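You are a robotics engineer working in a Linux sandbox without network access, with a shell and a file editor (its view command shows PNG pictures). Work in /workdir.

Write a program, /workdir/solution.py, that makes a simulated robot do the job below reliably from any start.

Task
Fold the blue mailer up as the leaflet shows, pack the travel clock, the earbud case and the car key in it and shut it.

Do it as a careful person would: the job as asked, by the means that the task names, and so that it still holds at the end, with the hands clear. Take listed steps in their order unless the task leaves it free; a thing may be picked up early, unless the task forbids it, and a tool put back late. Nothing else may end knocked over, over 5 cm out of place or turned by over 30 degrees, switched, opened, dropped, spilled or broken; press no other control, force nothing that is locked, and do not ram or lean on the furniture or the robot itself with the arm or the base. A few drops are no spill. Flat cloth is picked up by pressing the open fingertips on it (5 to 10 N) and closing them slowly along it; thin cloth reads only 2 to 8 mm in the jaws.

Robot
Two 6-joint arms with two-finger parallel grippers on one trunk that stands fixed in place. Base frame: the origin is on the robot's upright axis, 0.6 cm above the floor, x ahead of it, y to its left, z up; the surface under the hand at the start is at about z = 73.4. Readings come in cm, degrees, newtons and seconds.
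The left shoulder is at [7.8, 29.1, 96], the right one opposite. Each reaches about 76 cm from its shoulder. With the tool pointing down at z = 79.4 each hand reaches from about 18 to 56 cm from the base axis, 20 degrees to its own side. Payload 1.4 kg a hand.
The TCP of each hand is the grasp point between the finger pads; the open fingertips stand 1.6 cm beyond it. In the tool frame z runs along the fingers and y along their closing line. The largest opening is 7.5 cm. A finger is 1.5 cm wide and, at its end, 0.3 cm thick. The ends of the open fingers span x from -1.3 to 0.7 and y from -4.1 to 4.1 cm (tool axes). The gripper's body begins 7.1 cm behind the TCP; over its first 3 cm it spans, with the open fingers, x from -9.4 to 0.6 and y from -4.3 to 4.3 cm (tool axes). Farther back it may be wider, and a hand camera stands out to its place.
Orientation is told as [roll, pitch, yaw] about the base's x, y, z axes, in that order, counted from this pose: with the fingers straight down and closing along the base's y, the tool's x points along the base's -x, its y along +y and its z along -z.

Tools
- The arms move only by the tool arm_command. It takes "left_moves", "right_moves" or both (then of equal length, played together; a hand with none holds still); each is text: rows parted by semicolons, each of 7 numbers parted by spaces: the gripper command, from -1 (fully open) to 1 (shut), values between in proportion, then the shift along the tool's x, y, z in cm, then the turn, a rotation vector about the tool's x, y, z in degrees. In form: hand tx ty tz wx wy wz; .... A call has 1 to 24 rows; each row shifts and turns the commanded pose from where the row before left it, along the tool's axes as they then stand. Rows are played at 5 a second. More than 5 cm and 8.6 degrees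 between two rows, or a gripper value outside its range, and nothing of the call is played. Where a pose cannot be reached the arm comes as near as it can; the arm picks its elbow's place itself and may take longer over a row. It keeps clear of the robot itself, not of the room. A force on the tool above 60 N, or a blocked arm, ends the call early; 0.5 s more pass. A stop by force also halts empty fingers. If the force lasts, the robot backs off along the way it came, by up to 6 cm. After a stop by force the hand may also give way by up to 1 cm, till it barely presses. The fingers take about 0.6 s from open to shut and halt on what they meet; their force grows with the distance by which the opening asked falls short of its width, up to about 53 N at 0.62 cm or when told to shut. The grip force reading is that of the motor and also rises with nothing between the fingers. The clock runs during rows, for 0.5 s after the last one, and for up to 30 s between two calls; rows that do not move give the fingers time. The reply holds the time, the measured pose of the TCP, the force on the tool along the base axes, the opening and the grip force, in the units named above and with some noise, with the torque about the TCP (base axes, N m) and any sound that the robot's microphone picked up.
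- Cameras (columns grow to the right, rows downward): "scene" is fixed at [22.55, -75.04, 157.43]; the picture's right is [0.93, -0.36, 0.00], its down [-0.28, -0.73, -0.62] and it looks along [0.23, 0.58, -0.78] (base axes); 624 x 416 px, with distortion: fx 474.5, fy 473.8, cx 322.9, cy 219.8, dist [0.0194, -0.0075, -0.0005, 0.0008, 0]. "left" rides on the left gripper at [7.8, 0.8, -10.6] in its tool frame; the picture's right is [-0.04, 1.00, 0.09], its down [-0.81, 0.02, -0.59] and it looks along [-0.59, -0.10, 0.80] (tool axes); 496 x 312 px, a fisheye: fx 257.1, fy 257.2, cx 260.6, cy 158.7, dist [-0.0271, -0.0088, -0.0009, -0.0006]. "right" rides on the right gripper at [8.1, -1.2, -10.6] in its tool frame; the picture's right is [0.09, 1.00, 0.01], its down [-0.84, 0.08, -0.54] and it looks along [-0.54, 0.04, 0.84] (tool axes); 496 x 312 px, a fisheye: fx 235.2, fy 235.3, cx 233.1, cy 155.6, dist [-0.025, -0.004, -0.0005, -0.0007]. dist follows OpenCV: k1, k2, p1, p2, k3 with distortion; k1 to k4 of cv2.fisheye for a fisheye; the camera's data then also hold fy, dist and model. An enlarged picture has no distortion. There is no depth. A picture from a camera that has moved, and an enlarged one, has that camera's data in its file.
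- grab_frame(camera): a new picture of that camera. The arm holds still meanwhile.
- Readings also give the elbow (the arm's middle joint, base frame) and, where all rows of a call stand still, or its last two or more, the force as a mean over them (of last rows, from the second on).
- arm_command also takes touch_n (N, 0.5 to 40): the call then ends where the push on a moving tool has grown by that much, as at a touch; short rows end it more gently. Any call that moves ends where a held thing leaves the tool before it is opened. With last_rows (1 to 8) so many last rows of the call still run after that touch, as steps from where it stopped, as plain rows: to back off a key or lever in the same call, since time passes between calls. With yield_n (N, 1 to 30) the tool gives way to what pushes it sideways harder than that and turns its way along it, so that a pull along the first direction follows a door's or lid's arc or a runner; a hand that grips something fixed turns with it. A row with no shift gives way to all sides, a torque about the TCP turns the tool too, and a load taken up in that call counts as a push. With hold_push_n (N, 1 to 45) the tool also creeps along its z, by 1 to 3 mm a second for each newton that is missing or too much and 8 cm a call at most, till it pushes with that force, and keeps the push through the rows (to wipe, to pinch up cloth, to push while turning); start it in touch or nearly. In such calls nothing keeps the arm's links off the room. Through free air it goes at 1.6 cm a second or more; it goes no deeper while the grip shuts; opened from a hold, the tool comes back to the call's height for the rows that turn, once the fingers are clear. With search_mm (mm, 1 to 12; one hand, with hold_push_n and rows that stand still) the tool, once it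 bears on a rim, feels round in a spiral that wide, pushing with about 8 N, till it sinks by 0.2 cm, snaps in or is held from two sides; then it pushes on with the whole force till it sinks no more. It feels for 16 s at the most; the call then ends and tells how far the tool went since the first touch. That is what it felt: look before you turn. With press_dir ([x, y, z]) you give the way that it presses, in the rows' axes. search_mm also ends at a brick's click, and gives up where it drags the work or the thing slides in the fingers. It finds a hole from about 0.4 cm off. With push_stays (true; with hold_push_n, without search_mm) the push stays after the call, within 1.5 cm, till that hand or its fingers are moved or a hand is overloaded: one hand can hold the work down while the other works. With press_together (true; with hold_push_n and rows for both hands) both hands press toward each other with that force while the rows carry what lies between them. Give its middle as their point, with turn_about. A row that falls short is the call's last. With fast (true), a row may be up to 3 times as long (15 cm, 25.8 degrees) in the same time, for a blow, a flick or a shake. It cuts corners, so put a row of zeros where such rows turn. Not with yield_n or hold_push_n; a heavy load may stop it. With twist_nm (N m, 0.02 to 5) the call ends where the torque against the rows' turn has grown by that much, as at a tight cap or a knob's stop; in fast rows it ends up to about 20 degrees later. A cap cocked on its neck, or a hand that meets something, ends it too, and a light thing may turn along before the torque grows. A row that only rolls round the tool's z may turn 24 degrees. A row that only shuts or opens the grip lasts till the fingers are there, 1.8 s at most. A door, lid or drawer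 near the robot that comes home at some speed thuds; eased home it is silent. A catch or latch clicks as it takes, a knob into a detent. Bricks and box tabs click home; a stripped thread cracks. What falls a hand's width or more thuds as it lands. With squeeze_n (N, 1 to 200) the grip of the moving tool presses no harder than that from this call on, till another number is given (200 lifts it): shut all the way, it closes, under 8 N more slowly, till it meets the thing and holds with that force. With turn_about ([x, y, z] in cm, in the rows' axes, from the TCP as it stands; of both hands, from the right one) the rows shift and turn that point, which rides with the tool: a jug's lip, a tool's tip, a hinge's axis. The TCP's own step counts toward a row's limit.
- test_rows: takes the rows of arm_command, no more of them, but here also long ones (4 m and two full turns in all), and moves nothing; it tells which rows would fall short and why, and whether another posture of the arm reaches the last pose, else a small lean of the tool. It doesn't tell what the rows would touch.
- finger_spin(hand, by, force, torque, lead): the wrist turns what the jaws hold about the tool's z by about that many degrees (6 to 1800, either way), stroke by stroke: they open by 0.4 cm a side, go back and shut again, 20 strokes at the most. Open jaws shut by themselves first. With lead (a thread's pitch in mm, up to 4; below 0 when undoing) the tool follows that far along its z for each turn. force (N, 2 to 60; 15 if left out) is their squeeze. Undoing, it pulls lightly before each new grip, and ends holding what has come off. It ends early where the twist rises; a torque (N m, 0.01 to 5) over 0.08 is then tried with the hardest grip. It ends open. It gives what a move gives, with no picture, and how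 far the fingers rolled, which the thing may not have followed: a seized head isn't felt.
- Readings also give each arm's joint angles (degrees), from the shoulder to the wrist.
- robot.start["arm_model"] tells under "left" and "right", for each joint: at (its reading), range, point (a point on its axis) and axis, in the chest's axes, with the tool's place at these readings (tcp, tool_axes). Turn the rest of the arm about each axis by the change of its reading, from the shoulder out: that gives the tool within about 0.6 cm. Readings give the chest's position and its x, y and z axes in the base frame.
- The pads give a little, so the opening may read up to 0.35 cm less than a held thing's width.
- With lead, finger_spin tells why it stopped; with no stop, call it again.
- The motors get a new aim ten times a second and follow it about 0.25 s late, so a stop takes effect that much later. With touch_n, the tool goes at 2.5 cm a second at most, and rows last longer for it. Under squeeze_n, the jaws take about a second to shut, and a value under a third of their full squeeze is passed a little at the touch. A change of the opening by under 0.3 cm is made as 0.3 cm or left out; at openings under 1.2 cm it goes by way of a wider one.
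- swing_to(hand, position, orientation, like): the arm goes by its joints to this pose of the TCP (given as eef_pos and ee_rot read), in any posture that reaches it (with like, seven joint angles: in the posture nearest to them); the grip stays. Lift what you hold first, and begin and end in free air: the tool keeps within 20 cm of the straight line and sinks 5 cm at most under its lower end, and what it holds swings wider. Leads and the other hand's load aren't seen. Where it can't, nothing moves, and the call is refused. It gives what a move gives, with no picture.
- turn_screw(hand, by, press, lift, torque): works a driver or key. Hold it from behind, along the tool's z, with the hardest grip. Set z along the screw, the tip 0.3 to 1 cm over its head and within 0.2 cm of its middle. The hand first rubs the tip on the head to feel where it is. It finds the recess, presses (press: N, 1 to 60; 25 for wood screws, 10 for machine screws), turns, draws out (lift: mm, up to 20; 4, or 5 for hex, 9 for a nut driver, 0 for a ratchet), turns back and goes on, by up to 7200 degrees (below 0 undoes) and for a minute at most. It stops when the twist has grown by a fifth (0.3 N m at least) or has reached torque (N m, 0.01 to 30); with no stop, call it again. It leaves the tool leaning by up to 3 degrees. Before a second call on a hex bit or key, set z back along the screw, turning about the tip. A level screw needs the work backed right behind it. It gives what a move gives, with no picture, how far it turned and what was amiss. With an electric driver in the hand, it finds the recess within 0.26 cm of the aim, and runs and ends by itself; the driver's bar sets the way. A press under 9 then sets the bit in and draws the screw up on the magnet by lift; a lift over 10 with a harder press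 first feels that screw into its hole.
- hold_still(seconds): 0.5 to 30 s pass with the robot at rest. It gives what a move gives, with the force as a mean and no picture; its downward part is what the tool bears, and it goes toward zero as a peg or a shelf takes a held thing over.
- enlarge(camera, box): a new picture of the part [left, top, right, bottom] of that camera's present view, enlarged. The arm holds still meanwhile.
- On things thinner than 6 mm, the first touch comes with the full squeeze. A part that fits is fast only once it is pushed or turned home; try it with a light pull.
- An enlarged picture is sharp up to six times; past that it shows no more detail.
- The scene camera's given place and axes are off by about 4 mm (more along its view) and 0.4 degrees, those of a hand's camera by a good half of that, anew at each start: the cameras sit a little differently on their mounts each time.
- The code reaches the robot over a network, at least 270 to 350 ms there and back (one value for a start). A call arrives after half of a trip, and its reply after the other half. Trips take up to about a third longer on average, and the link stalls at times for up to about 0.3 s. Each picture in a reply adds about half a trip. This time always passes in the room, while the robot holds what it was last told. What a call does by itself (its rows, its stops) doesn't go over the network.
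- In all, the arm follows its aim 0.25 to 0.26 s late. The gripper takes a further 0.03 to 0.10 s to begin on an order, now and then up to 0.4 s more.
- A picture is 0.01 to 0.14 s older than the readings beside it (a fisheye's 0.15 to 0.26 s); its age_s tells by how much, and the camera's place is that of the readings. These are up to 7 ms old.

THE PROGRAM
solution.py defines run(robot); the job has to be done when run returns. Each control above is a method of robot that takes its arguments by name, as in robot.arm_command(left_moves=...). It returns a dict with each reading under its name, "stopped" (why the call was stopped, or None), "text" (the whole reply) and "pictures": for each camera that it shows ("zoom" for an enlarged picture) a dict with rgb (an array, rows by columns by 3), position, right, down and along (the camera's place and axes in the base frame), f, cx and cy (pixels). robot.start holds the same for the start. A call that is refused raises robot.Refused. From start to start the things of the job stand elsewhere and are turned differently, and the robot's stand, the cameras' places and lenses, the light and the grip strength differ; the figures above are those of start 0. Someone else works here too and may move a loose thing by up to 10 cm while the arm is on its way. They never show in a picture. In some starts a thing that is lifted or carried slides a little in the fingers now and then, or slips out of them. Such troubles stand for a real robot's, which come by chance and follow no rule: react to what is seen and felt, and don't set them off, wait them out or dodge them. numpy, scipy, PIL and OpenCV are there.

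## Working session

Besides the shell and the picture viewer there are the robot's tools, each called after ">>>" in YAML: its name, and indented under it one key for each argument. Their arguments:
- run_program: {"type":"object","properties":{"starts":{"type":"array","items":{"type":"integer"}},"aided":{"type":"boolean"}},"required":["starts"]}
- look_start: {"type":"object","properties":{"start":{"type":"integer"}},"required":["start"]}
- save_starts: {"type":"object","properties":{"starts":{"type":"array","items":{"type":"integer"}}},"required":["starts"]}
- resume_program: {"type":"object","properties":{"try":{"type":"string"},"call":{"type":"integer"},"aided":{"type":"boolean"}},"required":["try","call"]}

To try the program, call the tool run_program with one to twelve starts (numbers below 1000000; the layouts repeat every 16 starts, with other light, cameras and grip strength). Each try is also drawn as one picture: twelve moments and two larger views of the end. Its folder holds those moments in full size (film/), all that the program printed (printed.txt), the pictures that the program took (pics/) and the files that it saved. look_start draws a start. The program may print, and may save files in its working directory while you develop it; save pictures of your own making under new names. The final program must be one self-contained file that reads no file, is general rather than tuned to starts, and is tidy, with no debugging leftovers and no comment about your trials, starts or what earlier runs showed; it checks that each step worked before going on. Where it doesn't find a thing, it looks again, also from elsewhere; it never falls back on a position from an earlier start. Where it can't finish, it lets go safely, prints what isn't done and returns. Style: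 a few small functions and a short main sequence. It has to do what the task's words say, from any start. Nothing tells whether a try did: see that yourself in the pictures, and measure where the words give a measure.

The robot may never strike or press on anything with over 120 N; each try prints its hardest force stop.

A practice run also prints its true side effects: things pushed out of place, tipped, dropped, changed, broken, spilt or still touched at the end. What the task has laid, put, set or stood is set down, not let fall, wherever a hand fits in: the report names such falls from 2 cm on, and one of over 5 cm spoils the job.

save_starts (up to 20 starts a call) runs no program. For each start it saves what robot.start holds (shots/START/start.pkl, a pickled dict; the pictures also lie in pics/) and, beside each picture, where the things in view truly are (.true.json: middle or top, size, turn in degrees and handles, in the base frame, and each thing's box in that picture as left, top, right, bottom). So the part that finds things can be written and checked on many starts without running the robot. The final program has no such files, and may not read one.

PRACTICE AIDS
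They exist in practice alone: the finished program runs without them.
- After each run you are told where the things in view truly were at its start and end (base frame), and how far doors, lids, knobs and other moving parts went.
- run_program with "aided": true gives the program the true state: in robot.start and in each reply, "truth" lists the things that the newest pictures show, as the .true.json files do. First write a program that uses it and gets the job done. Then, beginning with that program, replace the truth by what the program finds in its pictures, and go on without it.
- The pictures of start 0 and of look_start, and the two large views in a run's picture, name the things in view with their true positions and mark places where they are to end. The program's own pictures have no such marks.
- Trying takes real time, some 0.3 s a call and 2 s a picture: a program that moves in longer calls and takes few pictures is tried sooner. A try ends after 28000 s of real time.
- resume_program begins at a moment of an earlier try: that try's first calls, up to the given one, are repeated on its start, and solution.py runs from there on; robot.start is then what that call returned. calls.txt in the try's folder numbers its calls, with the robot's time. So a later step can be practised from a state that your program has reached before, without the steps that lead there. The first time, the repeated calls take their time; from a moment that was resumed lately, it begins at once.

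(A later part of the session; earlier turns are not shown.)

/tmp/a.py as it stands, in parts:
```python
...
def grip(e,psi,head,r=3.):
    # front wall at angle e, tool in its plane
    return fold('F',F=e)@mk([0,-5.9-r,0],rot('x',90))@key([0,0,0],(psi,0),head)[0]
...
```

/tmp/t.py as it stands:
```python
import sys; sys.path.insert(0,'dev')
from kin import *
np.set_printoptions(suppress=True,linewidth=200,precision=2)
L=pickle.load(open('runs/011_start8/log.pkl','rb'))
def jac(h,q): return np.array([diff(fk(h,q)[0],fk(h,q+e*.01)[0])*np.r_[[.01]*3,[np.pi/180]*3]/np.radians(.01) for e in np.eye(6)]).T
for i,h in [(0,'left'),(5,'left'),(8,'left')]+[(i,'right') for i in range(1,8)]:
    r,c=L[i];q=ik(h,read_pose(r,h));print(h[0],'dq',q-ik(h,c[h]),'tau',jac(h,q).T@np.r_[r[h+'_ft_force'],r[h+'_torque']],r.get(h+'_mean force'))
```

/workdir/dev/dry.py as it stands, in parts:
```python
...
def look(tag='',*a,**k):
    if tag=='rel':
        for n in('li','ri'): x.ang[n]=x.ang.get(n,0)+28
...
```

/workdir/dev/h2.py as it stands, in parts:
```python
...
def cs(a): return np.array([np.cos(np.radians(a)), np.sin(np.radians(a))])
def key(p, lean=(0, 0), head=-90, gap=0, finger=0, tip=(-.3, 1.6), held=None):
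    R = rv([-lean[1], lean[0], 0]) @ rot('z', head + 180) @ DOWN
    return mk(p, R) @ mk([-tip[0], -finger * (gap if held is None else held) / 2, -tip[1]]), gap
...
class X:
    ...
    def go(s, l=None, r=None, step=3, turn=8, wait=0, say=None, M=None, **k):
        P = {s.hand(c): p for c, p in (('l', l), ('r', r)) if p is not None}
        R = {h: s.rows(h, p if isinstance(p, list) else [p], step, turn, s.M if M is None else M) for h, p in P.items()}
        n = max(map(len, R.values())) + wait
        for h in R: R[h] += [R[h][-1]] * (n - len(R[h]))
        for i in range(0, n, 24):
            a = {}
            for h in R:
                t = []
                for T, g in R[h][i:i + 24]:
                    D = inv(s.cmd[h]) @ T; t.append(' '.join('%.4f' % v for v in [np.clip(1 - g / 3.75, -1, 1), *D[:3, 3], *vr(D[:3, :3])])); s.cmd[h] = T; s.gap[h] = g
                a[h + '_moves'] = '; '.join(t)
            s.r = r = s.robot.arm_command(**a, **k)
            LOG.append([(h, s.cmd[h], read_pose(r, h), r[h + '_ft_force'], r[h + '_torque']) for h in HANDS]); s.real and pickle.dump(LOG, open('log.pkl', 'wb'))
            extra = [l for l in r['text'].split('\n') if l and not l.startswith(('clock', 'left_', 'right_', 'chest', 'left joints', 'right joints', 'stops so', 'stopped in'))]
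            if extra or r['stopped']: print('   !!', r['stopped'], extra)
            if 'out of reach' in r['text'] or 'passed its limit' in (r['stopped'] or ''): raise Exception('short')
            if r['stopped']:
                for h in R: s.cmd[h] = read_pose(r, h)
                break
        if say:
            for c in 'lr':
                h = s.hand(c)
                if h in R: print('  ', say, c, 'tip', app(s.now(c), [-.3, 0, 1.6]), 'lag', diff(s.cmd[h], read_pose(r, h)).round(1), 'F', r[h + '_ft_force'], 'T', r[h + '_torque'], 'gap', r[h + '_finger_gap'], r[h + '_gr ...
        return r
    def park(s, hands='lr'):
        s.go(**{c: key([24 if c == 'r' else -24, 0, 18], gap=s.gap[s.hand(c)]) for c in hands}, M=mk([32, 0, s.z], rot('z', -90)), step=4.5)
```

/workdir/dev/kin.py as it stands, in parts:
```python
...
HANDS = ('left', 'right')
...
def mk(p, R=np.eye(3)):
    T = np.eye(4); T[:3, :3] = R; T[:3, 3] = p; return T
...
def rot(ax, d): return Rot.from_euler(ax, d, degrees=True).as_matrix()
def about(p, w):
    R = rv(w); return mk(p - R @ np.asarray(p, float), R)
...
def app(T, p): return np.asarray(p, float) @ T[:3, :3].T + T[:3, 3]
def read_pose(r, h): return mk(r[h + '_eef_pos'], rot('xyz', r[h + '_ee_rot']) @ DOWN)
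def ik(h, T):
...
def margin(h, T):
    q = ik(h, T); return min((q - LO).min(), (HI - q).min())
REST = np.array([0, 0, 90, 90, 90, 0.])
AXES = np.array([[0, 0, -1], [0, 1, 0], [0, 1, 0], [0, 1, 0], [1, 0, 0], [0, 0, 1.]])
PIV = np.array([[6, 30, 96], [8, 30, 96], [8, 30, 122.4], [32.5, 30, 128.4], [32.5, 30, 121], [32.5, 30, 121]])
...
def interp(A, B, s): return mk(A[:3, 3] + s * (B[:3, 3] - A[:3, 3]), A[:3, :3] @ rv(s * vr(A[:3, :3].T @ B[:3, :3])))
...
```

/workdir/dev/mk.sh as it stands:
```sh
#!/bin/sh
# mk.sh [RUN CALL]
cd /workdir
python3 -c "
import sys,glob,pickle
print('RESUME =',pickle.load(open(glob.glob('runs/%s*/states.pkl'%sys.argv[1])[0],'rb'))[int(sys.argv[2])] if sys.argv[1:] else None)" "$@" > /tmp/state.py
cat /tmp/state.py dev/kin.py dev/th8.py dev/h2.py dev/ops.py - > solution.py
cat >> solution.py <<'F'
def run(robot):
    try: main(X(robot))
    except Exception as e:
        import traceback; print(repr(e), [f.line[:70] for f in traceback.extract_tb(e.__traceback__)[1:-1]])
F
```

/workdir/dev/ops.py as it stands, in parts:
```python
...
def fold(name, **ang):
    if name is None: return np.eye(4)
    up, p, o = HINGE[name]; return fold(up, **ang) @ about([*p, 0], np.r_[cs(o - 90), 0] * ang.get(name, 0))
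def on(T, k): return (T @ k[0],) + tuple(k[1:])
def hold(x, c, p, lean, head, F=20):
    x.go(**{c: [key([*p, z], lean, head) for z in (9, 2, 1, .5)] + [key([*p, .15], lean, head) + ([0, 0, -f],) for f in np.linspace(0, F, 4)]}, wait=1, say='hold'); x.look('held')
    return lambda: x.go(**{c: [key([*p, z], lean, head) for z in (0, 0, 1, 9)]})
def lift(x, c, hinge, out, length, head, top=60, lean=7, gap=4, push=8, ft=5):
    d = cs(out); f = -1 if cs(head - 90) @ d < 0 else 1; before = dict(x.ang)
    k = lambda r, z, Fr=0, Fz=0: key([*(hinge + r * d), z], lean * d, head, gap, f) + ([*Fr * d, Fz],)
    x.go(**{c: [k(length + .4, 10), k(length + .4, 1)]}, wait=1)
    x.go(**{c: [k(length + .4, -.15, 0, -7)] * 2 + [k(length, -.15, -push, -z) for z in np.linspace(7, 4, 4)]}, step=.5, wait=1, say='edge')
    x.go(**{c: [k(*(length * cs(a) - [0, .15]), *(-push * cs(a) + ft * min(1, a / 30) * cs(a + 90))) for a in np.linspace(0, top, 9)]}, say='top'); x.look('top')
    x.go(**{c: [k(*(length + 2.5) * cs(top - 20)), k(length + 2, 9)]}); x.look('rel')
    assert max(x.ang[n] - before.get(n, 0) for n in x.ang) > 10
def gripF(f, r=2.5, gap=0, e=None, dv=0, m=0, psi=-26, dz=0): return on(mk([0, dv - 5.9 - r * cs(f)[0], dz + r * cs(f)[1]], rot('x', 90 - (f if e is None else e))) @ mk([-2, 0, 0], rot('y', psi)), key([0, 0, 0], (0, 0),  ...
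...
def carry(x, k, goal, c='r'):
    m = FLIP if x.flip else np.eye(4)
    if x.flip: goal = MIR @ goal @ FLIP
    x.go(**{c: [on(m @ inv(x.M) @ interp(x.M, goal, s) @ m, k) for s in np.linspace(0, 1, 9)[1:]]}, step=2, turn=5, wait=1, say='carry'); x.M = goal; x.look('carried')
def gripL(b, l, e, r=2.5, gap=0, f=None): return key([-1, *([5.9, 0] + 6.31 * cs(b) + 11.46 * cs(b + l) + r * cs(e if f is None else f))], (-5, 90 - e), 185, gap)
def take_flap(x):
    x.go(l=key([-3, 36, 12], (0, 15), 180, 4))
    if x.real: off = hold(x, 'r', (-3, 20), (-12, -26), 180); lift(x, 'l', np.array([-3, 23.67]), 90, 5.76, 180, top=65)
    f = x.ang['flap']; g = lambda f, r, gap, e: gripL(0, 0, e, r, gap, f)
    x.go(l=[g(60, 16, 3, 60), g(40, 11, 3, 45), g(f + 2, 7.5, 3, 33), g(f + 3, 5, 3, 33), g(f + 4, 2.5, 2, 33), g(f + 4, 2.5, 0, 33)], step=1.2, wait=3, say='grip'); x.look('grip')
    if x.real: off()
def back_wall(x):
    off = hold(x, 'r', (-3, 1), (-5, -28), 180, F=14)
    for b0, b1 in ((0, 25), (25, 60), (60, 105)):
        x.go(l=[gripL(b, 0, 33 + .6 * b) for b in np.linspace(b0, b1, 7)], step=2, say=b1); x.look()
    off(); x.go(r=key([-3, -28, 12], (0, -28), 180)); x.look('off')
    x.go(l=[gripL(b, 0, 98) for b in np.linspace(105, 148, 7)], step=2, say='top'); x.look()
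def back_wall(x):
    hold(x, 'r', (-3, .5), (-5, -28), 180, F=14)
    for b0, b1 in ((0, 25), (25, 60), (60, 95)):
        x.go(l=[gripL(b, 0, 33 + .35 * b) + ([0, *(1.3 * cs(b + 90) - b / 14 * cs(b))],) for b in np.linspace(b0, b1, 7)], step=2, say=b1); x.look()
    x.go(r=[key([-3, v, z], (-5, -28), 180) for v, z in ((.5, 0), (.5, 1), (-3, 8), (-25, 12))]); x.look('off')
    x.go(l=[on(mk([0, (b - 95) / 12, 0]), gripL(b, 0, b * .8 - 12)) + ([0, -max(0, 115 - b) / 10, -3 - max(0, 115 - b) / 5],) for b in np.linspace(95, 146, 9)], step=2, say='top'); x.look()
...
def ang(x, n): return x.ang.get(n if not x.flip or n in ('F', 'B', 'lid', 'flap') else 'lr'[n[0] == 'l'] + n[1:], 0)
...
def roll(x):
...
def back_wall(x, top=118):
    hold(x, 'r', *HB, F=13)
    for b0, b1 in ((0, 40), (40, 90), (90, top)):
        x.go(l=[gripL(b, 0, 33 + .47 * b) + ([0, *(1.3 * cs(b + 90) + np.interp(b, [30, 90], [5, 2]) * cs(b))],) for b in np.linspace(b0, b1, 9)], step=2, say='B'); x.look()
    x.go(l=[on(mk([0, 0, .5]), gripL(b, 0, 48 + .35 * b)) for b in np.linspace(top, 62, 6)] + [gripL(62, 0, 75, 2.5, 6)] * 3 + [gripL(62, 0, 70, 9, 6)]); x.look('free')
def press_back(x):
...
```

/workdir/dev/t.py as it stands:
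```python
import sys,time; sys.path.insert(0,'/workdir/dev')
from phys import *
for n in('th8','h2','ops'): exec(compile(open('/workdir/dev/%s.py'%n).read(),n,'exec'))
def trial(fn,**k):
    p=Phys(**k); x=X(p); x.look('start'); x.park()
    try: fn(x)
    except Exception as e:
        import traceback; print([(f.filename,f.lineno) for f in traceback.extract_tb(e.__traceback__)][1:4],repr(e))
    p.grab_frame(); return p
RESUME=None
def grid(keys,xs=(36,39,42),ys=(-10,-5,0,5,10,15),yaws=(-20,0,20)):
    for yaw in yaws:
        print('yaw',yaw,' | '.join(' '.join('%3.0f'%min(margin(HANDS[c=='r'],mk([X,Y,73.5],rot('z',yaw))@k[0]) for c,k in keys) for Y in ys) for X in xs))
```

View /workdir/pics/a.png

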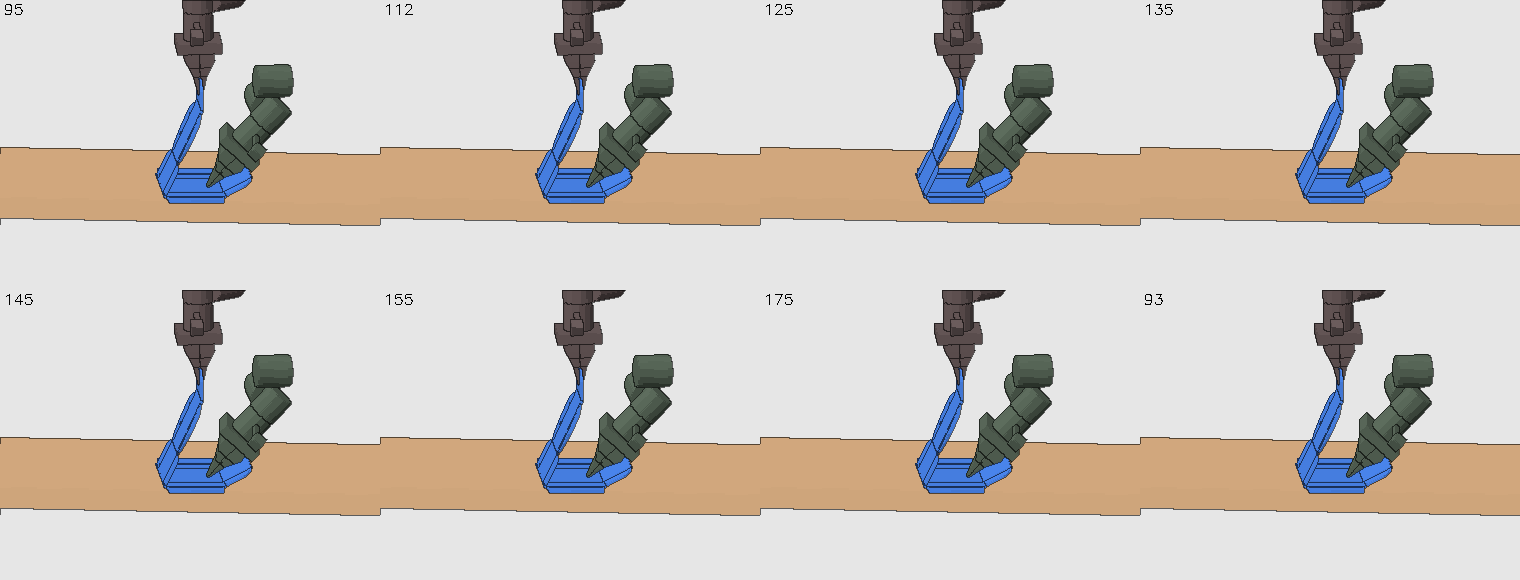

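```bash
cd /workdir/dev; sed -i 's/gripL(b, 0, 48 + .35 \* b)) for b in np.linspace(top, 62, 6)\] + \[gripL(62, 0, 75, 2.5, 6)\]/gripL(b, 0, 50 + .3 * b)) for b in np.linspace(top - 8, 62, 6)] + [gripL(62, 0, 70, 2.5, 6)]/' ops.py
cat > /tmp/m.py <<'E'
def main(x):
    if x.real:
        x.flip = True; x.look(); x.park(); x.look()
        off = hold(x, 'l', (-3, -1.5), (-5, 28), 180); lift(x, 'r', np.array([-3, -5.9]), -90, 6.29, 180, top=65); off()
    take_flap(x); carry(x, on(mk([0, 0, .3]), gripL(0, 0, 33)), mk([38, -1, x.z], rot('z', 8)), 'l'); back_wall(x); press_back(x)
    f = x.ang['F']; grip = gripF
    x.go(r=[grip(40, 11, 3, 45), grip(f + 2, 8, 3, 33), grip(f + 3, 5, 3, 33), grip(f + 4, 2.5, 2, 33), grip(f + 4, 2.5, 0, 33)], step=1.2, wait=3, say='grip'); x.look('grip')
    x.go(l=key([-3, 30, 14], (0, 20), 180))
    x.go(r=[grip(a) for a in np.linspace(33, 105, 12)], wait=1, say='up'); x.look('up')
    x.go(r=[grip(a) for a in np.linspace(105, 60, 6)] + [grip(60, 2.5, 4)] * 3 + [grip(60, 10, 4)], wait=1); x.look('free')
E
python3 - <<'E' | tail -32
from t import *; exec(open('/tmp/m.py').read())
p=trial(main,xy=(38,-1),yaw=8,ang=dict(F=27,flap=30))
E
./mk.sh < /tmp/m.py
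```

```text
LOOK  [39.9  -0.05] 73.51 8.9 tilt 0 B=115 flap=-24 lid=-1 #16
    [f123] l_fing+0:flap=16.9 l_fing-0:flap=17.6 r_fing-0:base=19.3
LOOK free [39.88 -0.12] 73.5 10.8 tilt 0 B=56 flap=30 #18
    [f141] r_fing-0:base=16.2
LOOK at [39.89 -0.15] 73.51 10.8 tilt 0 B=59 #20
   132 l tip [-1.73  1.98  4.58] lag [ 0.4 -0.5  0.4 -1.5 -0.8 -0.6] F  T [0.0, 0.02, -0.02] gap 0.01 0.3
    [f153] r_fing-0:base=16.7 l_fing-0:B=5.4 l_fing-0:lid=1.0 r_motor:flap=0.1
LOOK  [39.9  -0.17] 73.5 10.7 tilt 0 B=134 lid=1 #22
    [f164] l_fing-0:B=3.4 r_motor:flap=0.1 r_fing-0:base=24.4
LOOK out [39.86 -0.16] 73.51 10.6 tilt 0 flap=29 #24
   143 l tip [-1.77  1.6   3.98] lag [ 0.2 -0.2  1.  -1.2 -0.2 -0.3] F  T [0.0, 0.02, -0.02] gap -0.0 -0.2
    [f171] l_fing-0:B=11.1
LOOK  [39.86 -0.16] 73.51 10.6 tilt 0 B=140 lbe=-6 rbe=-6 #26
   150 l tip [-1.78  1.4   3.67] lag [ 0.2 -0.1  2.1 -1.4  0.3 -0.3] F  T [0.0, 0.02, -0.02] gap -0.01 -0.5
    [f178] l_fing-0:B=23.4
LOOK  [39.87 -0.2 ] 73.51 10.6 tilt 0 B=144 lbe=-10 rbe=-10 #28
   157 l tip [-1.79  1.39  3.46] lag [ 0.2  0.1  3.  -1.2  0.7 -0.5] F  T [0.0, 0.02, -0.02] gap -0.01 -0.8
    [f184] l_fing-0:B=34.5
LOOK  [39.87 -0.21] 73.51 10.6 tilt 0 B=145 lbe=-17 rbe=-17 #30
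   163 l tip [-1.8   0.53  1.6 ] lag [ 0.3 -0.5  1.9 -2.1  0.2 -0.3] F  T [0.0, 0.02, -0.02] gap -0.0 -0.1
    [f189] l_fing-0:B=34.8
LOOK  [39.87 -0.21] 73.5 10.6 tilt 0 B=166 lbe=-90 rbe=-90 #32
    [f206] l_fing-0:B=5.9
LOOK rest [39.9  -0.39] 73.5 10.8 tilt 0 B=102 lbe=-50 rbe=-50 #34
   grip r tip [-2.31 -7.9   1.34] lag [-0.3  0.1  0.1  0.5  0.8  0.4] F  T [0.02, -0.01, 0.01] gap 0.3 15.2
    [f225] r_fing+0:F=3.7 r_fing+1:F=1.7 r_fing-0:F=4.3 r_fing-1:F=1.4
LOOK grip [40.22 -0.28] 73.51 10.2 tilt 0 B=98 F=32 #36
   up r tip [-1.55 -3.97  2.56] lag [ 0.2  1.3  0.2  3.4 -0.1  0.2] F  T [0.02, -0.01, 0.01] gap 0.3 15.2
    [f245] r_fing+0:F=7.8 r_fing+1:F=4.4 r_fing-0:F=5.5 r_fing-1:F=3.3 r_j5:flap=2.7
LOOK up [40.96  1.32] 73.68 10.4 tilt 1 B=84 F=101 lid=-2 lo=1 rbe=-49 #39
    [f264] r_j5:flap=0.6 r_fing+0:F=8.2 r_fing+1:F=3.5 r_fing-0:F=4.0 r_fing-1:F=4.3
LOOK free [41.85  0.67] 73.51 9.2 tilt 0 B=90 F=57 lbe=-48 lid=-0 lo=0 #41
```

```bash
cd /workdir/dev; cat >> ops.py <<'E'
def front_wall(x):
    f = x.ang['F']; grip = gripF
    x.go(r=[grip(40, 11, 3, 45), grip(f + 2, 8, 3, 33), grip(f + 3, 5, 3, 33), grip(f + 4, 2.5, 2, 33), grip(f + 4, 2.5, 0, 33)], step=1.2, wait=3, say='grip'); x.look('grip')
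    x.go(l=key([-10, 30, 14], (0, 20), 180))
    x.go(r=[grip(a, dz=.3) for a in np.linspace(33, 97, 12)], wait=1, say='up'); x.look('up')
    x.go(r=[grip(a, dz=.3) for a in np.linspace(90, 55, 5)])
    carry(x, grip(55, dz=.3), mk([39, -1, x.z], rot('z', -35)))
    x.go(r=[grip(52, 2.5, 4)] * 3 + [grip(52, 10, 4)]); x.go(r=key([26, 0, 14], (15, 0), -110), M=mk([36, 0, x.z], rot('z', -90))); x.look('free')
def holdF(f, r=3, gap=0, dz=.2, F=0): return on(mk([0, -5.9 - r * cs(f)[0], dz + r * cs(f)[1]], rot('x', 90 - f)) @ mk([-6, 0, 0], rot('y', -30)), key([0, 0, 0], (0, 0), 180, gap)) + ([0, 0, -F],)
def turn_front(x):
    f = x.ang['F'] + 3
    x.go(l=[key([-22, -5, 18], (-10, -10), 180, 4), holdF(f + 10, 13, 4), holdF(f, 9, 4), holdF(f, 3, 4), holdF(f)], wait=3, say='grip'); x.look('grip')
    x.go(l=[holdF(a) for a in np.linspace(f, 82, 5)])
    carry(x, holdF(82), mk([39, 0, x.z], rot('z', -90)), 'l')
E
cat > /tmp/m.py <<'E'
def main(x):
    if x.real:
        x.flip = True; x.look(); x.park(); x.look()
        off = hold(x, 'l', (-3, -1.5), (-5, 28), 180); lift(x, 'r', np.array([-3, -5.9]), -90, 6.29, 180, top=65); off()
    take_flap(x); carry(x, on(mk([0, 0, .3]), gripL(0, 0, 33)), mk([38, -1, x.z], rot('z', 8)), 'l'); back_wall(x); press_back(x); front_wall(x); turn_front(x)
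E
python3 - <<'E' | tail -19
from t import *; exec(open('/tmp/m.py').read())
p=trial(main,xy=(38,-1),yaw=8,ang=dict(F=27,flap=30))
E
./mk.sh < /tmp/m.py
```

```text
    [f206] l_fing-0:B=5.9
LOOK rest [39.9  -0.39] 73.5 10.8 tilt 0 B=102 lbe=-50 rbe=-50 #34
   grip r tip [-2.31 -7.9   1.34] lag [-0.3  0.1  0.1  0.5  0.8  0.4] F  T [0.02, -0.01, 0.01] gap 0.3 15.2
    [f225] r_fing+0:F=3.7 r_fing+1:F=1.7 r_fing-0:F=4.3 r_fing-1:F=1.4
LOOK grip [40.22 -0.28] 73.51 10.2 tilt 0 B=98 F=32 #36
   up r tip [-1.6  -4.36  2.98] lag [ 0.2  1.2  0.2  3.4 -0.   0.1] F  T [0.02, -0.01, 0.01] gap 0.3 15.1
    [f246] r_fing+0:F=10.3 r_fing+1:F=4.6 r_fing-0:F=5.2 r_fing-1:F=11.7
LOOK up [40.95  1.26] 73.88 10.2 tilt 2 B=93 F=92 flap=31 lbe=-49 lo=1 rbe=-49 #39
   carry r tip [-9.02 -5.33  2.37] lag [-0.1  0.3  0.   0.3  0.1  1. ] F  T [0.02, -0.01, 0.01] gap 0.3 15.1
    [f274] r_fing+0:F=8.0 r_fing+1:F=5.5 r_fing-0:F=5.0 r_fing-1:F=3.7 NEAR r_cam:chest=0.1
LOOK carried [39.24 -0.96] 73.68 -34.2 tilt 2 B=95 F=53 flap=30 lo=0 #42
    [f289] r_fing-0:table=13.2 NEAR r_cam:chest=0.0
LOOK free [39.23 -0.97] 73.5 -34.2 tilt 0 F=49 #45
   grip l tip [-6.33 -7.61  2.48] lag [-0.2  0.3 -0.1  0.7  0.7 -0. ] F  T [0.0, 0.02, -0.02] gap 0.3 15.2
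    [f313] NEAR l_cam:chest=0.0 NEAR l_boom:chest=0.0 l_fing+0:F=3.8 l_fing+1:F=0.3 l_fing+0:lfe=0.8 l_fing+1:lfe=0.1 l_fing-0:F=3.8 l_fing-1:F=1.0 l_fing-1:lfe=0.1
LOOK grip [40.35 -2.15] 74.0 -36.6 tilt 2 B=97 F=51 lo=2 #47
   carry l tip [-10.9    2.46   3.18] lag [ 0.3  0.3  0.   0.8 -0.7  1.3] F  T [0.0, 0.02, -0.02] gap 0.3 15.0
    [f337] l_fing+0:F=7.7 l_fing+1:F=2.6 l_fing+0:lfe=1.8 l_fing-0:F=6.7 l_fing-1:F=3.3 NEAR l_boom:chest=0.0 l_fing+1:lfe=1.3 l_fing-0:lfe=2.0 l_fing-1:lfe=3.4 NEAR l_cam:chest=0.0
LOOK carried [39.49 -1.18] 74.07 -89.2 tilt 3 F=79 #50
```

```bash
cd /workdir/dev; cat >> kin.py <<'E'
def _balls():
    tool = [(-.3, 0, 1, .7), (-1.5, 0, -1.5, 2), (-2, 0, -4.5, 3), (-6.5, 0, -5.5, 3), (-1.5, 2.3, -7.6, 2.6), (-1.5, -2.3, -7.6, 2.6), (-7.4, 2.3, -7.8, 2.7), (-7.4, -2.3, -7.8, 2.7), (-4.4, 0, -11, 3.2), (3, .5, -12, 1), (8.4, 1, -11.7, 1.8)]
    B = [(5, 28.11 - x, 30 + y, 104.37 - z, r) for x, y, z, r in tool] + [(4, 32.5, 30, 121, 3.8), (3, 39.3, 30, 121, 4.), (3, 32.5, 30, 128.4, 4.2)]
    return np.array(B + [(2, x, 30, 128.4, 3.6) for x in (12, 17, 22, 27)])
BALLS = _balls()
def balls(h, T):
    A = np.eye(4); L = []
    for a, p, d in zip(AXES, PIV, ik(h, T) - REST): A = A @ about(p, a * d); L.append(A)
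    L = np.array(L)[BALLS[:, 0].astype(int)]
    return (np.einsum('nij,nj->ni', L[:, :3, :3], BALLS[:, 1:4]) + L[:, :3, 3]) * [1, 1 if h == 'left' else -1, 1]
def chest(P):
    a = np.linalg.norm(np.maximum(np.abs(P - [3, 0, 81.5]) - [14, 41, 3.5], 0), axis=1)
    b = np.hypot(np.maximum(np.hypot(P[:, 0] - 6, np.abs(P[:, 1]) - 30) - 5.5, 0), np.maximum(P[:, 2] - 100, 0))
    return (np.minimum(a, b) - BALLS[:, 4]).min()
def apart(P, Q): return (np.linalg.norm(P[:, None] - Q, axis=2) - BALLS[:, 4] - BALLS[:, 4:]).min()
E
python3 - <<'E'
from t import *
def g(f,u,psi,head,r=3,e=None): return mk([0,-5.9-r*cs(f)[0],r*cs(f)[1]],rot('x',90-f))@mk([u,0,0],rot('y',psi))@key([0,0,0],(0,0),head)[0]
yaws=np.arange(-120,41,10)
print(' '*28,''.join('%d'%(abs(y)//10%10) for y in yaws))
for h in HANDS:
  for head in (0,180):
    for psi in (-25,0,20):
      s='%5s %3d %3d '%(h,head,psi)
      for X in (39,43):
        for f,r in ((33,9),(55,9),(90,3)):
          s+=' '
          for y in yaws:
            Ts=[mk([X,0,73.5],rot('z',y))@g(f,0,psi,head,rr) for rr in (3,r)]
            s+='.' if min(margin(h,T) for T in Ts)<6 else 'c' if min(chest(balls(h,T)) for T in Ts)<1.5 else '#'
        s+=' |'
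      print(s)
E
```

```text
                             21098765432101234
 left   0 -25  ................. ##............... ##............### | c................ ##............... ###...........### |
 left   0   0  ................. #................ ##............### | .c............... ##............... ##.............#. |
 left   0  20  ................. ................. #..............## | c................ #................ #................ |
 left 180 -25  ..ccccccc........ ##########....... ################# | ..ccccccc........ ##########....... ################# |
 left 180   0  cccccc........... ccc####.......... ################# | cccccc........... #######.......... #########........ |
 left 180  20  ccccc............ ccc##............ ####............. | ccccc............ #####............ ###.............. |
right   0 -25  ...cccccc........ ...#cccccc#...... ....#######...... | ...cccccc........ ...#######....... .....#####....... |
right   0   0  .cccccc.......... ####cccc##....... ##########....... | .cccccccc........ #########........ ##########....... |
right   0  20  ccccc............ #########........ #########........ | cccccc.#......... ########......... #########........ |
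right 180 -25  ...........###### .......ccc####### ......########### | .......c..######. .......########## ......########### |
right 180   0  .........c#####.. ......##########. .....############ | .....c.cc#####... .....##########.. .....############ |
right 180  20  .......cc####.... .....########.... .....########.... | ......cc####..... .....########.... ....#######...... |
```

```bash
cd /workdir/dev; cat >> ops.py <<'E'
def front_wall(x):
    f = x.ang['F']; grip = lambda *a, **k: gripF(*a, psi=-12, **k)
    x.go(r=[grip(40, 11, 3, 45), grip(f + 2, 8, 3, 33), grip(f + 3, 5, 3, 33), grip(f + 4, 2.5, 2, 33), grip(f + 4, 2.5, 0, 33)], step=1.2, wait=3, say='grip'); x.look('grip')
    x.go(l=key([-10, 30, 14], (0, 20), 180))
    x.go(r=[grip(a, dz=.3) for a in np.linspace(33, 100, 12)], wait=1, say='up'); x.look('up')
    x.go(r=[grip(a, dz=.3) for a in np.linspace(90, 55, 5)])
    carry(x, grip(55, dz=.3), mk([43, -1, x.z], rot('z', -45)))
    x.go(r=[grip(52, 2.5, 4)] * 3 + [grip(52, 10, 4)]); x.go(r=key([26, 0, 14], (15, 0), -110), M=mk([36, 0, x.z], rot('z', -90))); x.look('free')
def holdF(f, r=3, gap=0, dz=.2, F=0): return on(mk([0, -5.9 - r * cs(f)[0], dz + r * cs(f)[1]], rot('x', 90 - f)) @ mk([-5, 0, 0], rot('y', -22)), key([0, 0, 0], (0, 0), 180, gap)) + ([0, 0, -F],)
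def turn_front(x):
    f = x.ang['F'] + 3
    x.go(l=[key([-16, -8, 19], (-10, -20), 180, 4), holdF(f + 10, 13, 4), holdF(f, 9, 4), holdF(f, 3, 4), holdF(f)], wait=3, say='grip'); x.look('grip')
    x.go(l=[holdF(a) for a in np.linspace(f, 82, 5)])
    carry(x, holdF(82), mk([39, 0, x.z], rot('z', -90)), 'l')
E
python3 - <<'E'
import re
s=open('h2.py').read()
s=s.replace("""        for i in range(0, n, 24):
            a = {}""","""        P = [[balls(h, R[h][i][0] if h in R else read_pose(s.r, h)) for h in HANDS] for i in range(n)]; c = min(chest(b) for p in P for b in p), min(apart(*p) for p in P)
        if min(c) < 1.5: print('   CLEAR chest %.1f arms %.1f' % c)
        for i in range(0, n, 24):
            a = {}""")
open('h2.py','w').write(s)
E
python3 - <<'E' | tail -16
from t import *; exec(open('/tmp/m.py').read())
p=trial(main,xy=(38,-1),yaw=8,ang=dict(F=27,flap=30))
E
./mk.sh < /tmp/m.py
```

```text
    [f225] r_fing+0:F=6.3 r_fing+1:F=2.1 r_fing-0:F=5.5 r_fing-1:F=1.7
LOOK grip [40.28 -0.18] 73.51 10.2 tilt 0 B=98 F=32 #36
   up r tip [-1.96 -4.46  2.79] lag [-0.1  0.9  0.   2.6  0.7  0.3] F  T [0.02, -0.01, 0.01] gap 0.29 15.0
    [f246] r_fing+0:F=7.4 r_fing-0:F=7.2 r_fing+1:F=6.6 r_fing-1:F=6.1 r_j5:flap=0.1
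LOOK up [40.64  1.03] 73.65 10.4 tilt 1 B=88 F=96 lbe=-49 lid=-1 rbe=-49 #39
   carry r tip [-5.45 -4.72  2.28] lag [-0.3  0.1 -0.1  0.1  0.4  1. ] F  T [0.02, -0.01, 0.01] gap 0.3 15.1
    [f275] r_fing+0:F=10.8 r_fing-0:F=5.1 r_fing-1:F=11.7 r_fing+1:F=10.9
LOOK carried [43.06 -1.14] 73.64 -44.3 tilt 1 B=93 F=54 #42
    [f290] r_fing-0:table=4.1
LOOK free [43.06 -1.14] 73.5 -44.3 tilt 0 F=52 #45
   grip l tip [-5.42 -7.38  2.66] lag [-0.1  0.4  0.   1.3  0.4 -0.2] F  T [0.0, 0.02, -0.02] gap 0.3 15.1
    [f314] l_fing+0:F=3.7 l_fing+1:F=2.2 l_fing-0:F=4.3
LOOK grip [43.93 -1.99] 73.89 -46.9 tilt 2 B=101 F=54 flap=31 lid=0 lo=2 rbe=-48 #47
   carry l tip [-12.89  -3.03   3.17] lag [ 0.2  0.3  0.   0.9 -0.5  1.1] F  T [0.0, 0.02, -0.02] gap 0.3 15.0
    [f338] l_fing+0:F=8.0 l_fing+1:F=1.9 l_fing-0:F=9.8 l_fing-1:F=1.4
LOOK carried [39.36 -0.79] 73.78 -89.2 tilt 2 B=99 F=81 #50
```

>>> resume_program:
  try: "021_start8"
  call: 17
  aided: true

```text
start 8: the program ran to its end; ended at 174 s after 70 calls; force stops 0; side effects: lp box front is still touched; picture: runs/042_start8/film.png
truly, at the start (base frame, cm): blue mailer middle [40.1, 9.6, 73.5], turned -112.0 degrees; travel clock middle [52.6, 41.3, 74.2], turned -87.0 degrees; blue mailer inside top [40.5, 9.4, 73.7], turned -112.0 degrees; earbud case middle [25.8, 42.6, 74.5], turned -94.0 degrees; car key middle [44.0, -30.2, 74.2], turned -148.0 degrees; blue mailer left front ear middle [36.5, 24.2, 73.5], turned to -0.0 degrees (shut 90.0, open 0.0); blue mailer left wall top middle [46.4, 24.8, 73.5], turned to 0.0 degrees (shut 90.0, open 0.0); blue mailer left inner wall middle [47.7, 28.0, 73.5], turned to 0.0 degrees (shut 90.0, open 0.0); blue mailer left outer wall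 middle [45.1, 21.6, 73.5], turned to -0.0 degrees (shut 90.0, open 0.0); blue mailer front wall middle [31.8, 13.0, 73.5], turned to 0.0 degrees (shut 90.0, open 0.0); blue mailer left back ear middle [53.0, 17.4, 73.5], turned to 0.0 degrees (shut 90.0, open 0.0); blue mailer right inner wall middle [32.6, -8.9, 73.5], turned to 0.0 degrees (shut 90.0, open 0.0); blue mailer right front ear middle [27.3, 1.7, 73.5], turned to -0.0 degrees (shut 90.0, open 0.0); blue mailer back wall middle [48.5, 6.1, 73.5], turned to -0.0 degrees (shut 90.0, open 0.0); blue mailer right wall top middle [33.9, -5.7, 73.5], turned to 0.0 degrees (shut 90.0, open 0.0); blue mailer right outer wall middle [35.2, -2.5, 73.5], turned to -0.0 degrees (shut 90.0, open 0.0)
truly, at the end (base frame, cm): blue mailer middle [39.6, -0.2, 73.5], turned -92.0 degrees; travel clock middle [52.6, 41.3, 74.2], turned -87.0 degrees; blue mailer inside top [40.0, -0.2, 73.7], turned -92.0 degrees; earbud case middle [25.8, 42.6, 74.5], turned -94.0 degrees; car key middle [44.0, -30.2, 74.2], turned -148.0 degrees; blue mailer front wall middle [33.2, -0.1, 76.7], turned to 80.3 degrees (shut 90.0, open 0.0); blue mailer right front ear middle [32.9, -12.2, 76.5], turned to 0.0 degrees (shut 90.0, open 0.0); blue mailer right outer wall middle [39.2, -13.2, 73.6], turned to 0.4 degrees (shut 90.0, open 0.0); blue mailer right wall top middle [39.1, -16.7, 73.6], turned to 0.0 degrees (shut 90.0, open 0.0); blue mailer back wall middle [45.7, -0.4, 76.7], turned to 86.8 degrees (shut 90.0, open 0.0); blue mailer right back ear middle [46.9, -12.0, 76.4], turned to -36.6 degrees (shut 90.0, open 0.0); blue mailer left inner wall middle [40.1, 18.0, 76.3], turned to 61.1 degrees (shut 90.0, open 0.0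); blue mailer right lid wing middle [45.9, -11.4, 85.6], turned to 0.1 degrees (shut 90.0, open 0.0); blue mailer right inner wall middle [39.0, -20.1, 73.6], turned to 0.1 degrees (shut 90.0, open 0.0); blue mailer lid middle [46.2, -0.4, 85.5], turned to 0.3 degrees (shut 90.0, open 0.0); blue mailer left front ear middle [33.5, 12.1, 76.5], turned to 0.0 degrees (shut 90.0, open 0.0)
truly, parts that move: blue mailer left front ear turns from 90 (shut) to 0 (open) degrees: -0 at the start, -0 to -0 on the way, 0 at the end; blue mailer left wall top turns from 90 (shut) to 0 (open) degrees: 0 at the start, -0.4 to 5.6 on the way, 1.3 at the end; blue mailer left inner wall turns from 90 (shut) to 0 (open) degrees: 0 at the start, 0 to 109.5 on the way, 61.1 at the end; blue mailer left outer wall turns from 90 (shut) to 0 (open) degrees: -0 at the start, -0.1 to 1 on the way, 0.5 at the end; blue mailer front wall turns from 90 (shut) to 0 (open) degrees: 0 at the start, 0 to 97.9 on the way, 80.3 at the end; blue mailer left back ear turns from 90 (shut) to 0 (open) degrees: 0 at the start, -73.6 to 1 on the way, -36.7 at the end; blue mailer right inner wall turns from 90 (shut) to 0 (open) degrees: 0 at the start, 0 to 0.1 on the way, 0.1 at the end; blue mailer right front ear turns from 90 (shut) to 0 (open) degrees: -0 at the start, -0 to -0 on the way, 0 at the end
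 #34
   B l tip [-1.07 -2.4  18.65] lag [-0.4 -1.1  0.3 -2.   0.8  3.6] F [-0.2, -0.8, 2.4] T [-0.2, 0.14, 0.53] gap 0.22 51.3
LOOK  [38.22  0.84] 73.5 170.4 tilt 0 B=116 flap=-34 lid=5 #36
LOOK free [38.16  0.72] 73.5 169.8 tilt 0 B=54 flap=1 lid=1 #38
LOOK at [38.17  0.71] 73.5 169.7 tilt 0  #40
   132 l tip [-2.05  2.86  4.19] lag [-0.1 -0.3  0.1 -0.5 -0.5  0.3] F [-0.3, -2.6, 2.4] T [0.01, -0.02, 0.0] gap 0.0 39.0
LOOK  [38.17  0.71] 73.5 169.7 tilt 0 B=128 #42
LOOK out [38.17  0.79] 73.5 169.9 tilt 0  #44
   143 l tip [-2.03  2.19  3.5 ] lag [-0.2 -0.5  0.5 -0.6  0.5  0.3] F [0.2, -3.5, 7.5] T [0.0, 0.04, -0.01] gap 0.0 39.7
LOOK  [38.17  0.79] 73.5 169.9 tilt 0 B=139 lbe=-5 rbe=-5 #46
   150 l tip [-2.08  1.8   2.8 ] lag [-0.5 -0.6  1.2 -0.6  1.9  0.6] F [-0.7, -6.0, 24.6] T [0.04, 0.09, 0.05] gap 0.0 39.8
LOOK  [38.17  0.79] 73.5 169.9 tilt 0 B=146 lbe=-20 rbe=-20 #48
   157 l tip [-2.21  1.63  2.01] lag [-0.7 -0.9  1.4 -1.1  2.5  0.7] F [-0.3, -7.8, 29.2] T [0.11, 0.07, 0.03] gap 0.0 39.2
LOOK  [38.17  0.79] 73.5 169.9 tilt 0 B=152 lbe=-37 rbe=-37 #50
   163 l tip [-2.18  1.25  1.27] lag [-0.7 -0.7  1.5 -1.   2.6  0.8] F [2.5, -7.8, 33.4] T [0.06, 0.11, 0.02] gap 0.0 38.9
LOOK  [38.17  0.81] 73.5 169.7 tilt 0 B=162 lbe=-74 rbe=-74 #52
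LOOK rest [38.01  1.09] 73.5 169.3 tilt 0 B=94 lbe=-37 rbe=-37 #54
   grip r tip [-2.01 -8.17  1.36] lag [-0.   0.1  0.1 -1.   0.2  0.6] F [-0.8, 0.6, 0.4] T [-0.05, -0.06, 0.03] gap 0.22 50.8
LOOK grip [37.89  0.99] 73.5 169.3 tilt 0 B=92 F=32 #56
   CLEAR chest 0.5 arms 26.7
   CLEAR chest 0.5 arms 22.4
   up r tip [-1.74 -5.26  3.02] lag [ 0.2 -0.2  0.3 -1.6 -0.2 -0.2] F [-2.1, 1.2, 2.8] T [-0.22, -0.26, -0.13] gap 0.22 51.1
LOOK up [38.08  0.8 ] 73.6 168.3 tilt 0 F=98 #59
   CLEAR chest 0.5 arms 24.4
   CLEAR chest 0.5 arms 25.9
   carry r tip [-2.43 -3.61  2.5 ] lag [ 0.   0.1  0.2 -0.6 -0.2 -0.4] F [0.6, 0.1, -1.1] T [0.05, -0.09, -0.06] gap 0.22 51.2
LOOK carried [43.08  1.24] 73.7 -135.9 tilt 1 B=90 F=54 #62
   CLEAR chest 0.5 arms 26.9
   CLEAR chest 0.5 arms 32.7
LOOK free [43.07  1.21] 73.5 -136.1 tilt 0 F=50 #65
   CLEAR chest 1.1 arms 4.2
   grip l tip [-4.98 -7.52  2.72] lag [ 0.1 -0.1  0.1 -0.3 -0.  -0.1] F [-0.1, 0.1, -0.1] T [-0.07, -0.01, -0.01] gap 0.22 51.0
LOOK grip [43.16  1.14] 73.5 -135.8 tilt 0 B=89 F=53 #67
   carry l tip [-11.6   -2.56   3.23] lag [ 0.3 -0.1  0.1 -0.5 -0.9 -1. ] F [1.7, 1.3, 0.3] T [0.07, -0.13, -0.15] gap 0.22 50.8
LOOK carried [39.6  -0.24] 73.5 -91.7 tilt 0 B=87 F=80 #70
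```

```bash
cd /workdir/dev; cat >> ops.py <<'E'
def ear(x, back, top=152):
    n, w, m = ('rbe', 'B', 1) if back else ('rfe', 'F', -1); a0 = ang(x, n)
    def k(a, off=0, up=0):
        p = app(fold(n, **{w: 87, n: a}), [13.9, m * 8.9, -.5 - off]); I = lambda *v: np.interp(a, [-40, 0, 90, 140], v)
        return key(p + [up, 0, .6 * up], (I(38, 38, 33, 30), I(5, 0, -12, -20)) if back else (30, I(-10, -10, -10, 0)), -165)
    x.go(r=[k(a0, 1.5, 10), k(a0, 1.5)], wait=1); x.look('at')
    x.go(r=[k(a) for a in np.linspace(a0, 90, 10)], say='90'); x.look()
    x.go(r=[k(a) for a in np.linspace(90, top, 6)], wait=1, say='top'); x.look()
    x.go(r=[k(a) for a in np.linspace(top, 90, 4)] + [k(75), k(75, 0, 8)]); x.look(n)
def gripI(o, e, r=2.5, gap=0, f=None): return on(mk([0, -1.5, 0]) @ mk(np.insert([9.83, 0] + 6.99 * cs(o) + r * cs(e if f is None else f), 1, 0), rot('y', 90 - e)), key([0, 0, 0], (0, -15), -90, gap))
def raise_side(x):
    f = ang(x, 'ri'); g = lambda f, r, gap, e: gripI(0, e, r, gap, f); e = max(33, f)
    x.go(r=[g(60, 16, 3, 60), g(f + 10, 11, 3, e + 12), g(f + 2, 8, 3, e), g(f + 3, 5, 3, e), g(f + 4, 2.5, 2, e), g(f + 4, 2.5, 0, e)], step=1.5, wait=3, say='grip'); x.look('grip')
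    x.go(r=[gripI(o, e + (85 - e) * o / 85) for o in np.linspace(0, 85, 9)], say='o'); x.look()
    x.go(r=[gripI(o, 80) for o in (65, 45)] + [gripI(45, 80, 2.5, 4)] * 2 + [gripI(45, 80, 9, 4)]); x.look('free')
def nudge(x):
    k = lambda a, out=0: key(app(fold('B', B=a), [12.3, 19.3, -.4]) + [out, 0, 0], (55, 0), -170)
    x.go(r=[k(100, 6), k(65, 5), k(65)] + [k(a) for a in (75, 85, 93)], wait=1, say='nudge'); x.look()
    x.go(r=[k(82), k(82, 5), k(100, 7)]); x.look('nudged')
E
cat > /tmp/m.py <<'E'
def main(x):
    if not x.real: x.go(l=[holdF(88, 10, 4), holdF(88, 3, 4), holdF(88)], wait=3)
    x.go(l=holdF(88, dz=0, F=6), wait=1, say='hold'); x.look()
    ear(x, 1); ear(x, 0); raise_side(x); nudge(x); x.go(l=holdF(93, dz=0, F=6)); roll(x)
E
python3 - <<'E' | grep -v tip | sed 's/l_fing[-+][01]:F=[0-9.]*//g'
from t import *; exec(open('/tmp/m.py').read())
p=trial(main,xy=(39,0),yaw=-90,ang=dict(F=88,flap=5,B=92,lbe=-37,rbe=-37,ri=28))
E
```

```text
LOOK start [39. -0.] 73.5 -90.0 tilt 0 B=92 F=88 flap=5 lbe=-37 rbe=-37 ri=28 #2
    [f29]    
LOOK  [39.26 -0.97] 73.76 -89.9 tilt 1 lo=2 #6
    [f46]    r_fing+0:rbe=5.8
LOOK at [39.15 -0.86] 73.51 -90.1 tilt 0 B=84 lo=0 rbe=-70 #8
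    [f57]    r_fing+0:rbe=17.2 l_j5:flap=0.5 
LOOK  [38.24  0.92] 73.51 -86.8 tilt 0 B=92 F=91 rbe=-35 #10
    [f65]     r_plate:rw=0.2
LOOK  [38.08  0.79] 73.51 -87.8 tilt 0 B=85 #12
    [f75]    
LOOK rbe [38.05  0.71] 73.51 -88.2 tilt 0 B=89 #14
    [f85]    
LOOK at [38.1   0.66] 73.51 -88.4 tilt 0 B=90 rbe=-36 #16
    [f96]    r_fing+0:rfe=2.4 
LOOK  [38.18  0.68] 73.51 -88.0 tilt 0 B=92 rfe=91 #18
    [f104]     r_fing+0:rfe=1.7 r_fing-0:rfe=2.0
LOOK  [38.15  0.64] 73.51 -88.3 tilt 0 rfe=153 #20
    [f114]     r_fing-0:rfe=1.1
LOOK rfe [38.14  0.53] 73.51 -88.8 tilt 0 B=93 rfe=94 #22
    [f143]     r_fing+0:ri=6.1 r_fing+1:ri=3.1 r_fing-0:ri=4.1 r_fing-1:ri=4.0
LOOK grip [38.45  0.44] 73.51 -88.4 tilt 0 F=90 rfe=92 ri=32 rt=1 #25
    [f153]    r_fing+0:ri=4.7 r_fing+1:ri=4.8 r_fing-0:ri=9.1 r_fing-1:ri=7.3 
LOOK  [38.77  1.05] 74.0 -87.2 tilt 3 lo=3 rbe=-40 ri=34 ro=52 rt=2 #27
    [f161]     r_fing+0:ri=15.5 r_fing-0:ri=6.7 r_fing-1:ri=8.9 r_fing+1:ri=2.8
LOOK free [38.61  0.75] 73.72 -88.9 tilt 1 B=91 lo=1 rbe=-39 ri=29 ro=32 rt=0 #29
    [f184]     l_j5:flap=0.3 r_fing-0:rw=0.5
LOOK  [38.58  0.55] 73.51 -89.4 tilt 0 B=96 lo=0 rfe=91 ri=28 #31
    [f190]    
LOOK nudged [38.55  0.46] 73.51 -89.4 tilt 0 rbe=-38 #33
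    [f210]     r_fing+0:ri=1.8
LOOK at [38.98  0.59] 73.52 -88.2 tilt 0 B=92 F=92 ri=32 ro=28 #36
    [f218]     r_fing+0:ri=11.2
LOOK  [38.77  1.95] 73.51 -87.9 tilt 0 B=92 rbe=-52 ri=96 ro=73 rt=14 #38
   CLEAR chest 6.4 arms -0.6
    [f224]    r_fing+0:ri=5.1 NEAR l_j5:r_j5=0.0
LOOK  [38.86  1.76] 73.51 -87.7 tilt 0 B=84 rbe=-62 ri=122 ro=89 rt=12 #40
   CLEAR chest 6.4 arms -0.5
    [f234]    r_fing+0:ri=10.0 NEAR l_j5:r_j5=0.0 r_fing-0:ro=10.5
LOOK  [39.1   1.61] 73.51 -87.9 tilt 0 ri=135 ro=91 rt=35 #42
   CLEAR chest 6.7 arms 0.9
  [click] r
    [f239]    r_fing+0:ri=47.0 r_fing-0:ro=32.9 r_fing-1:ro=14.0 NEAR l_j5:r_j5=1.0 r_fing+1:ri=15.1
LOOK  [39.27  1.56] 73.51 -87.6 tilt 0 ri=133 rt=47 #44
```

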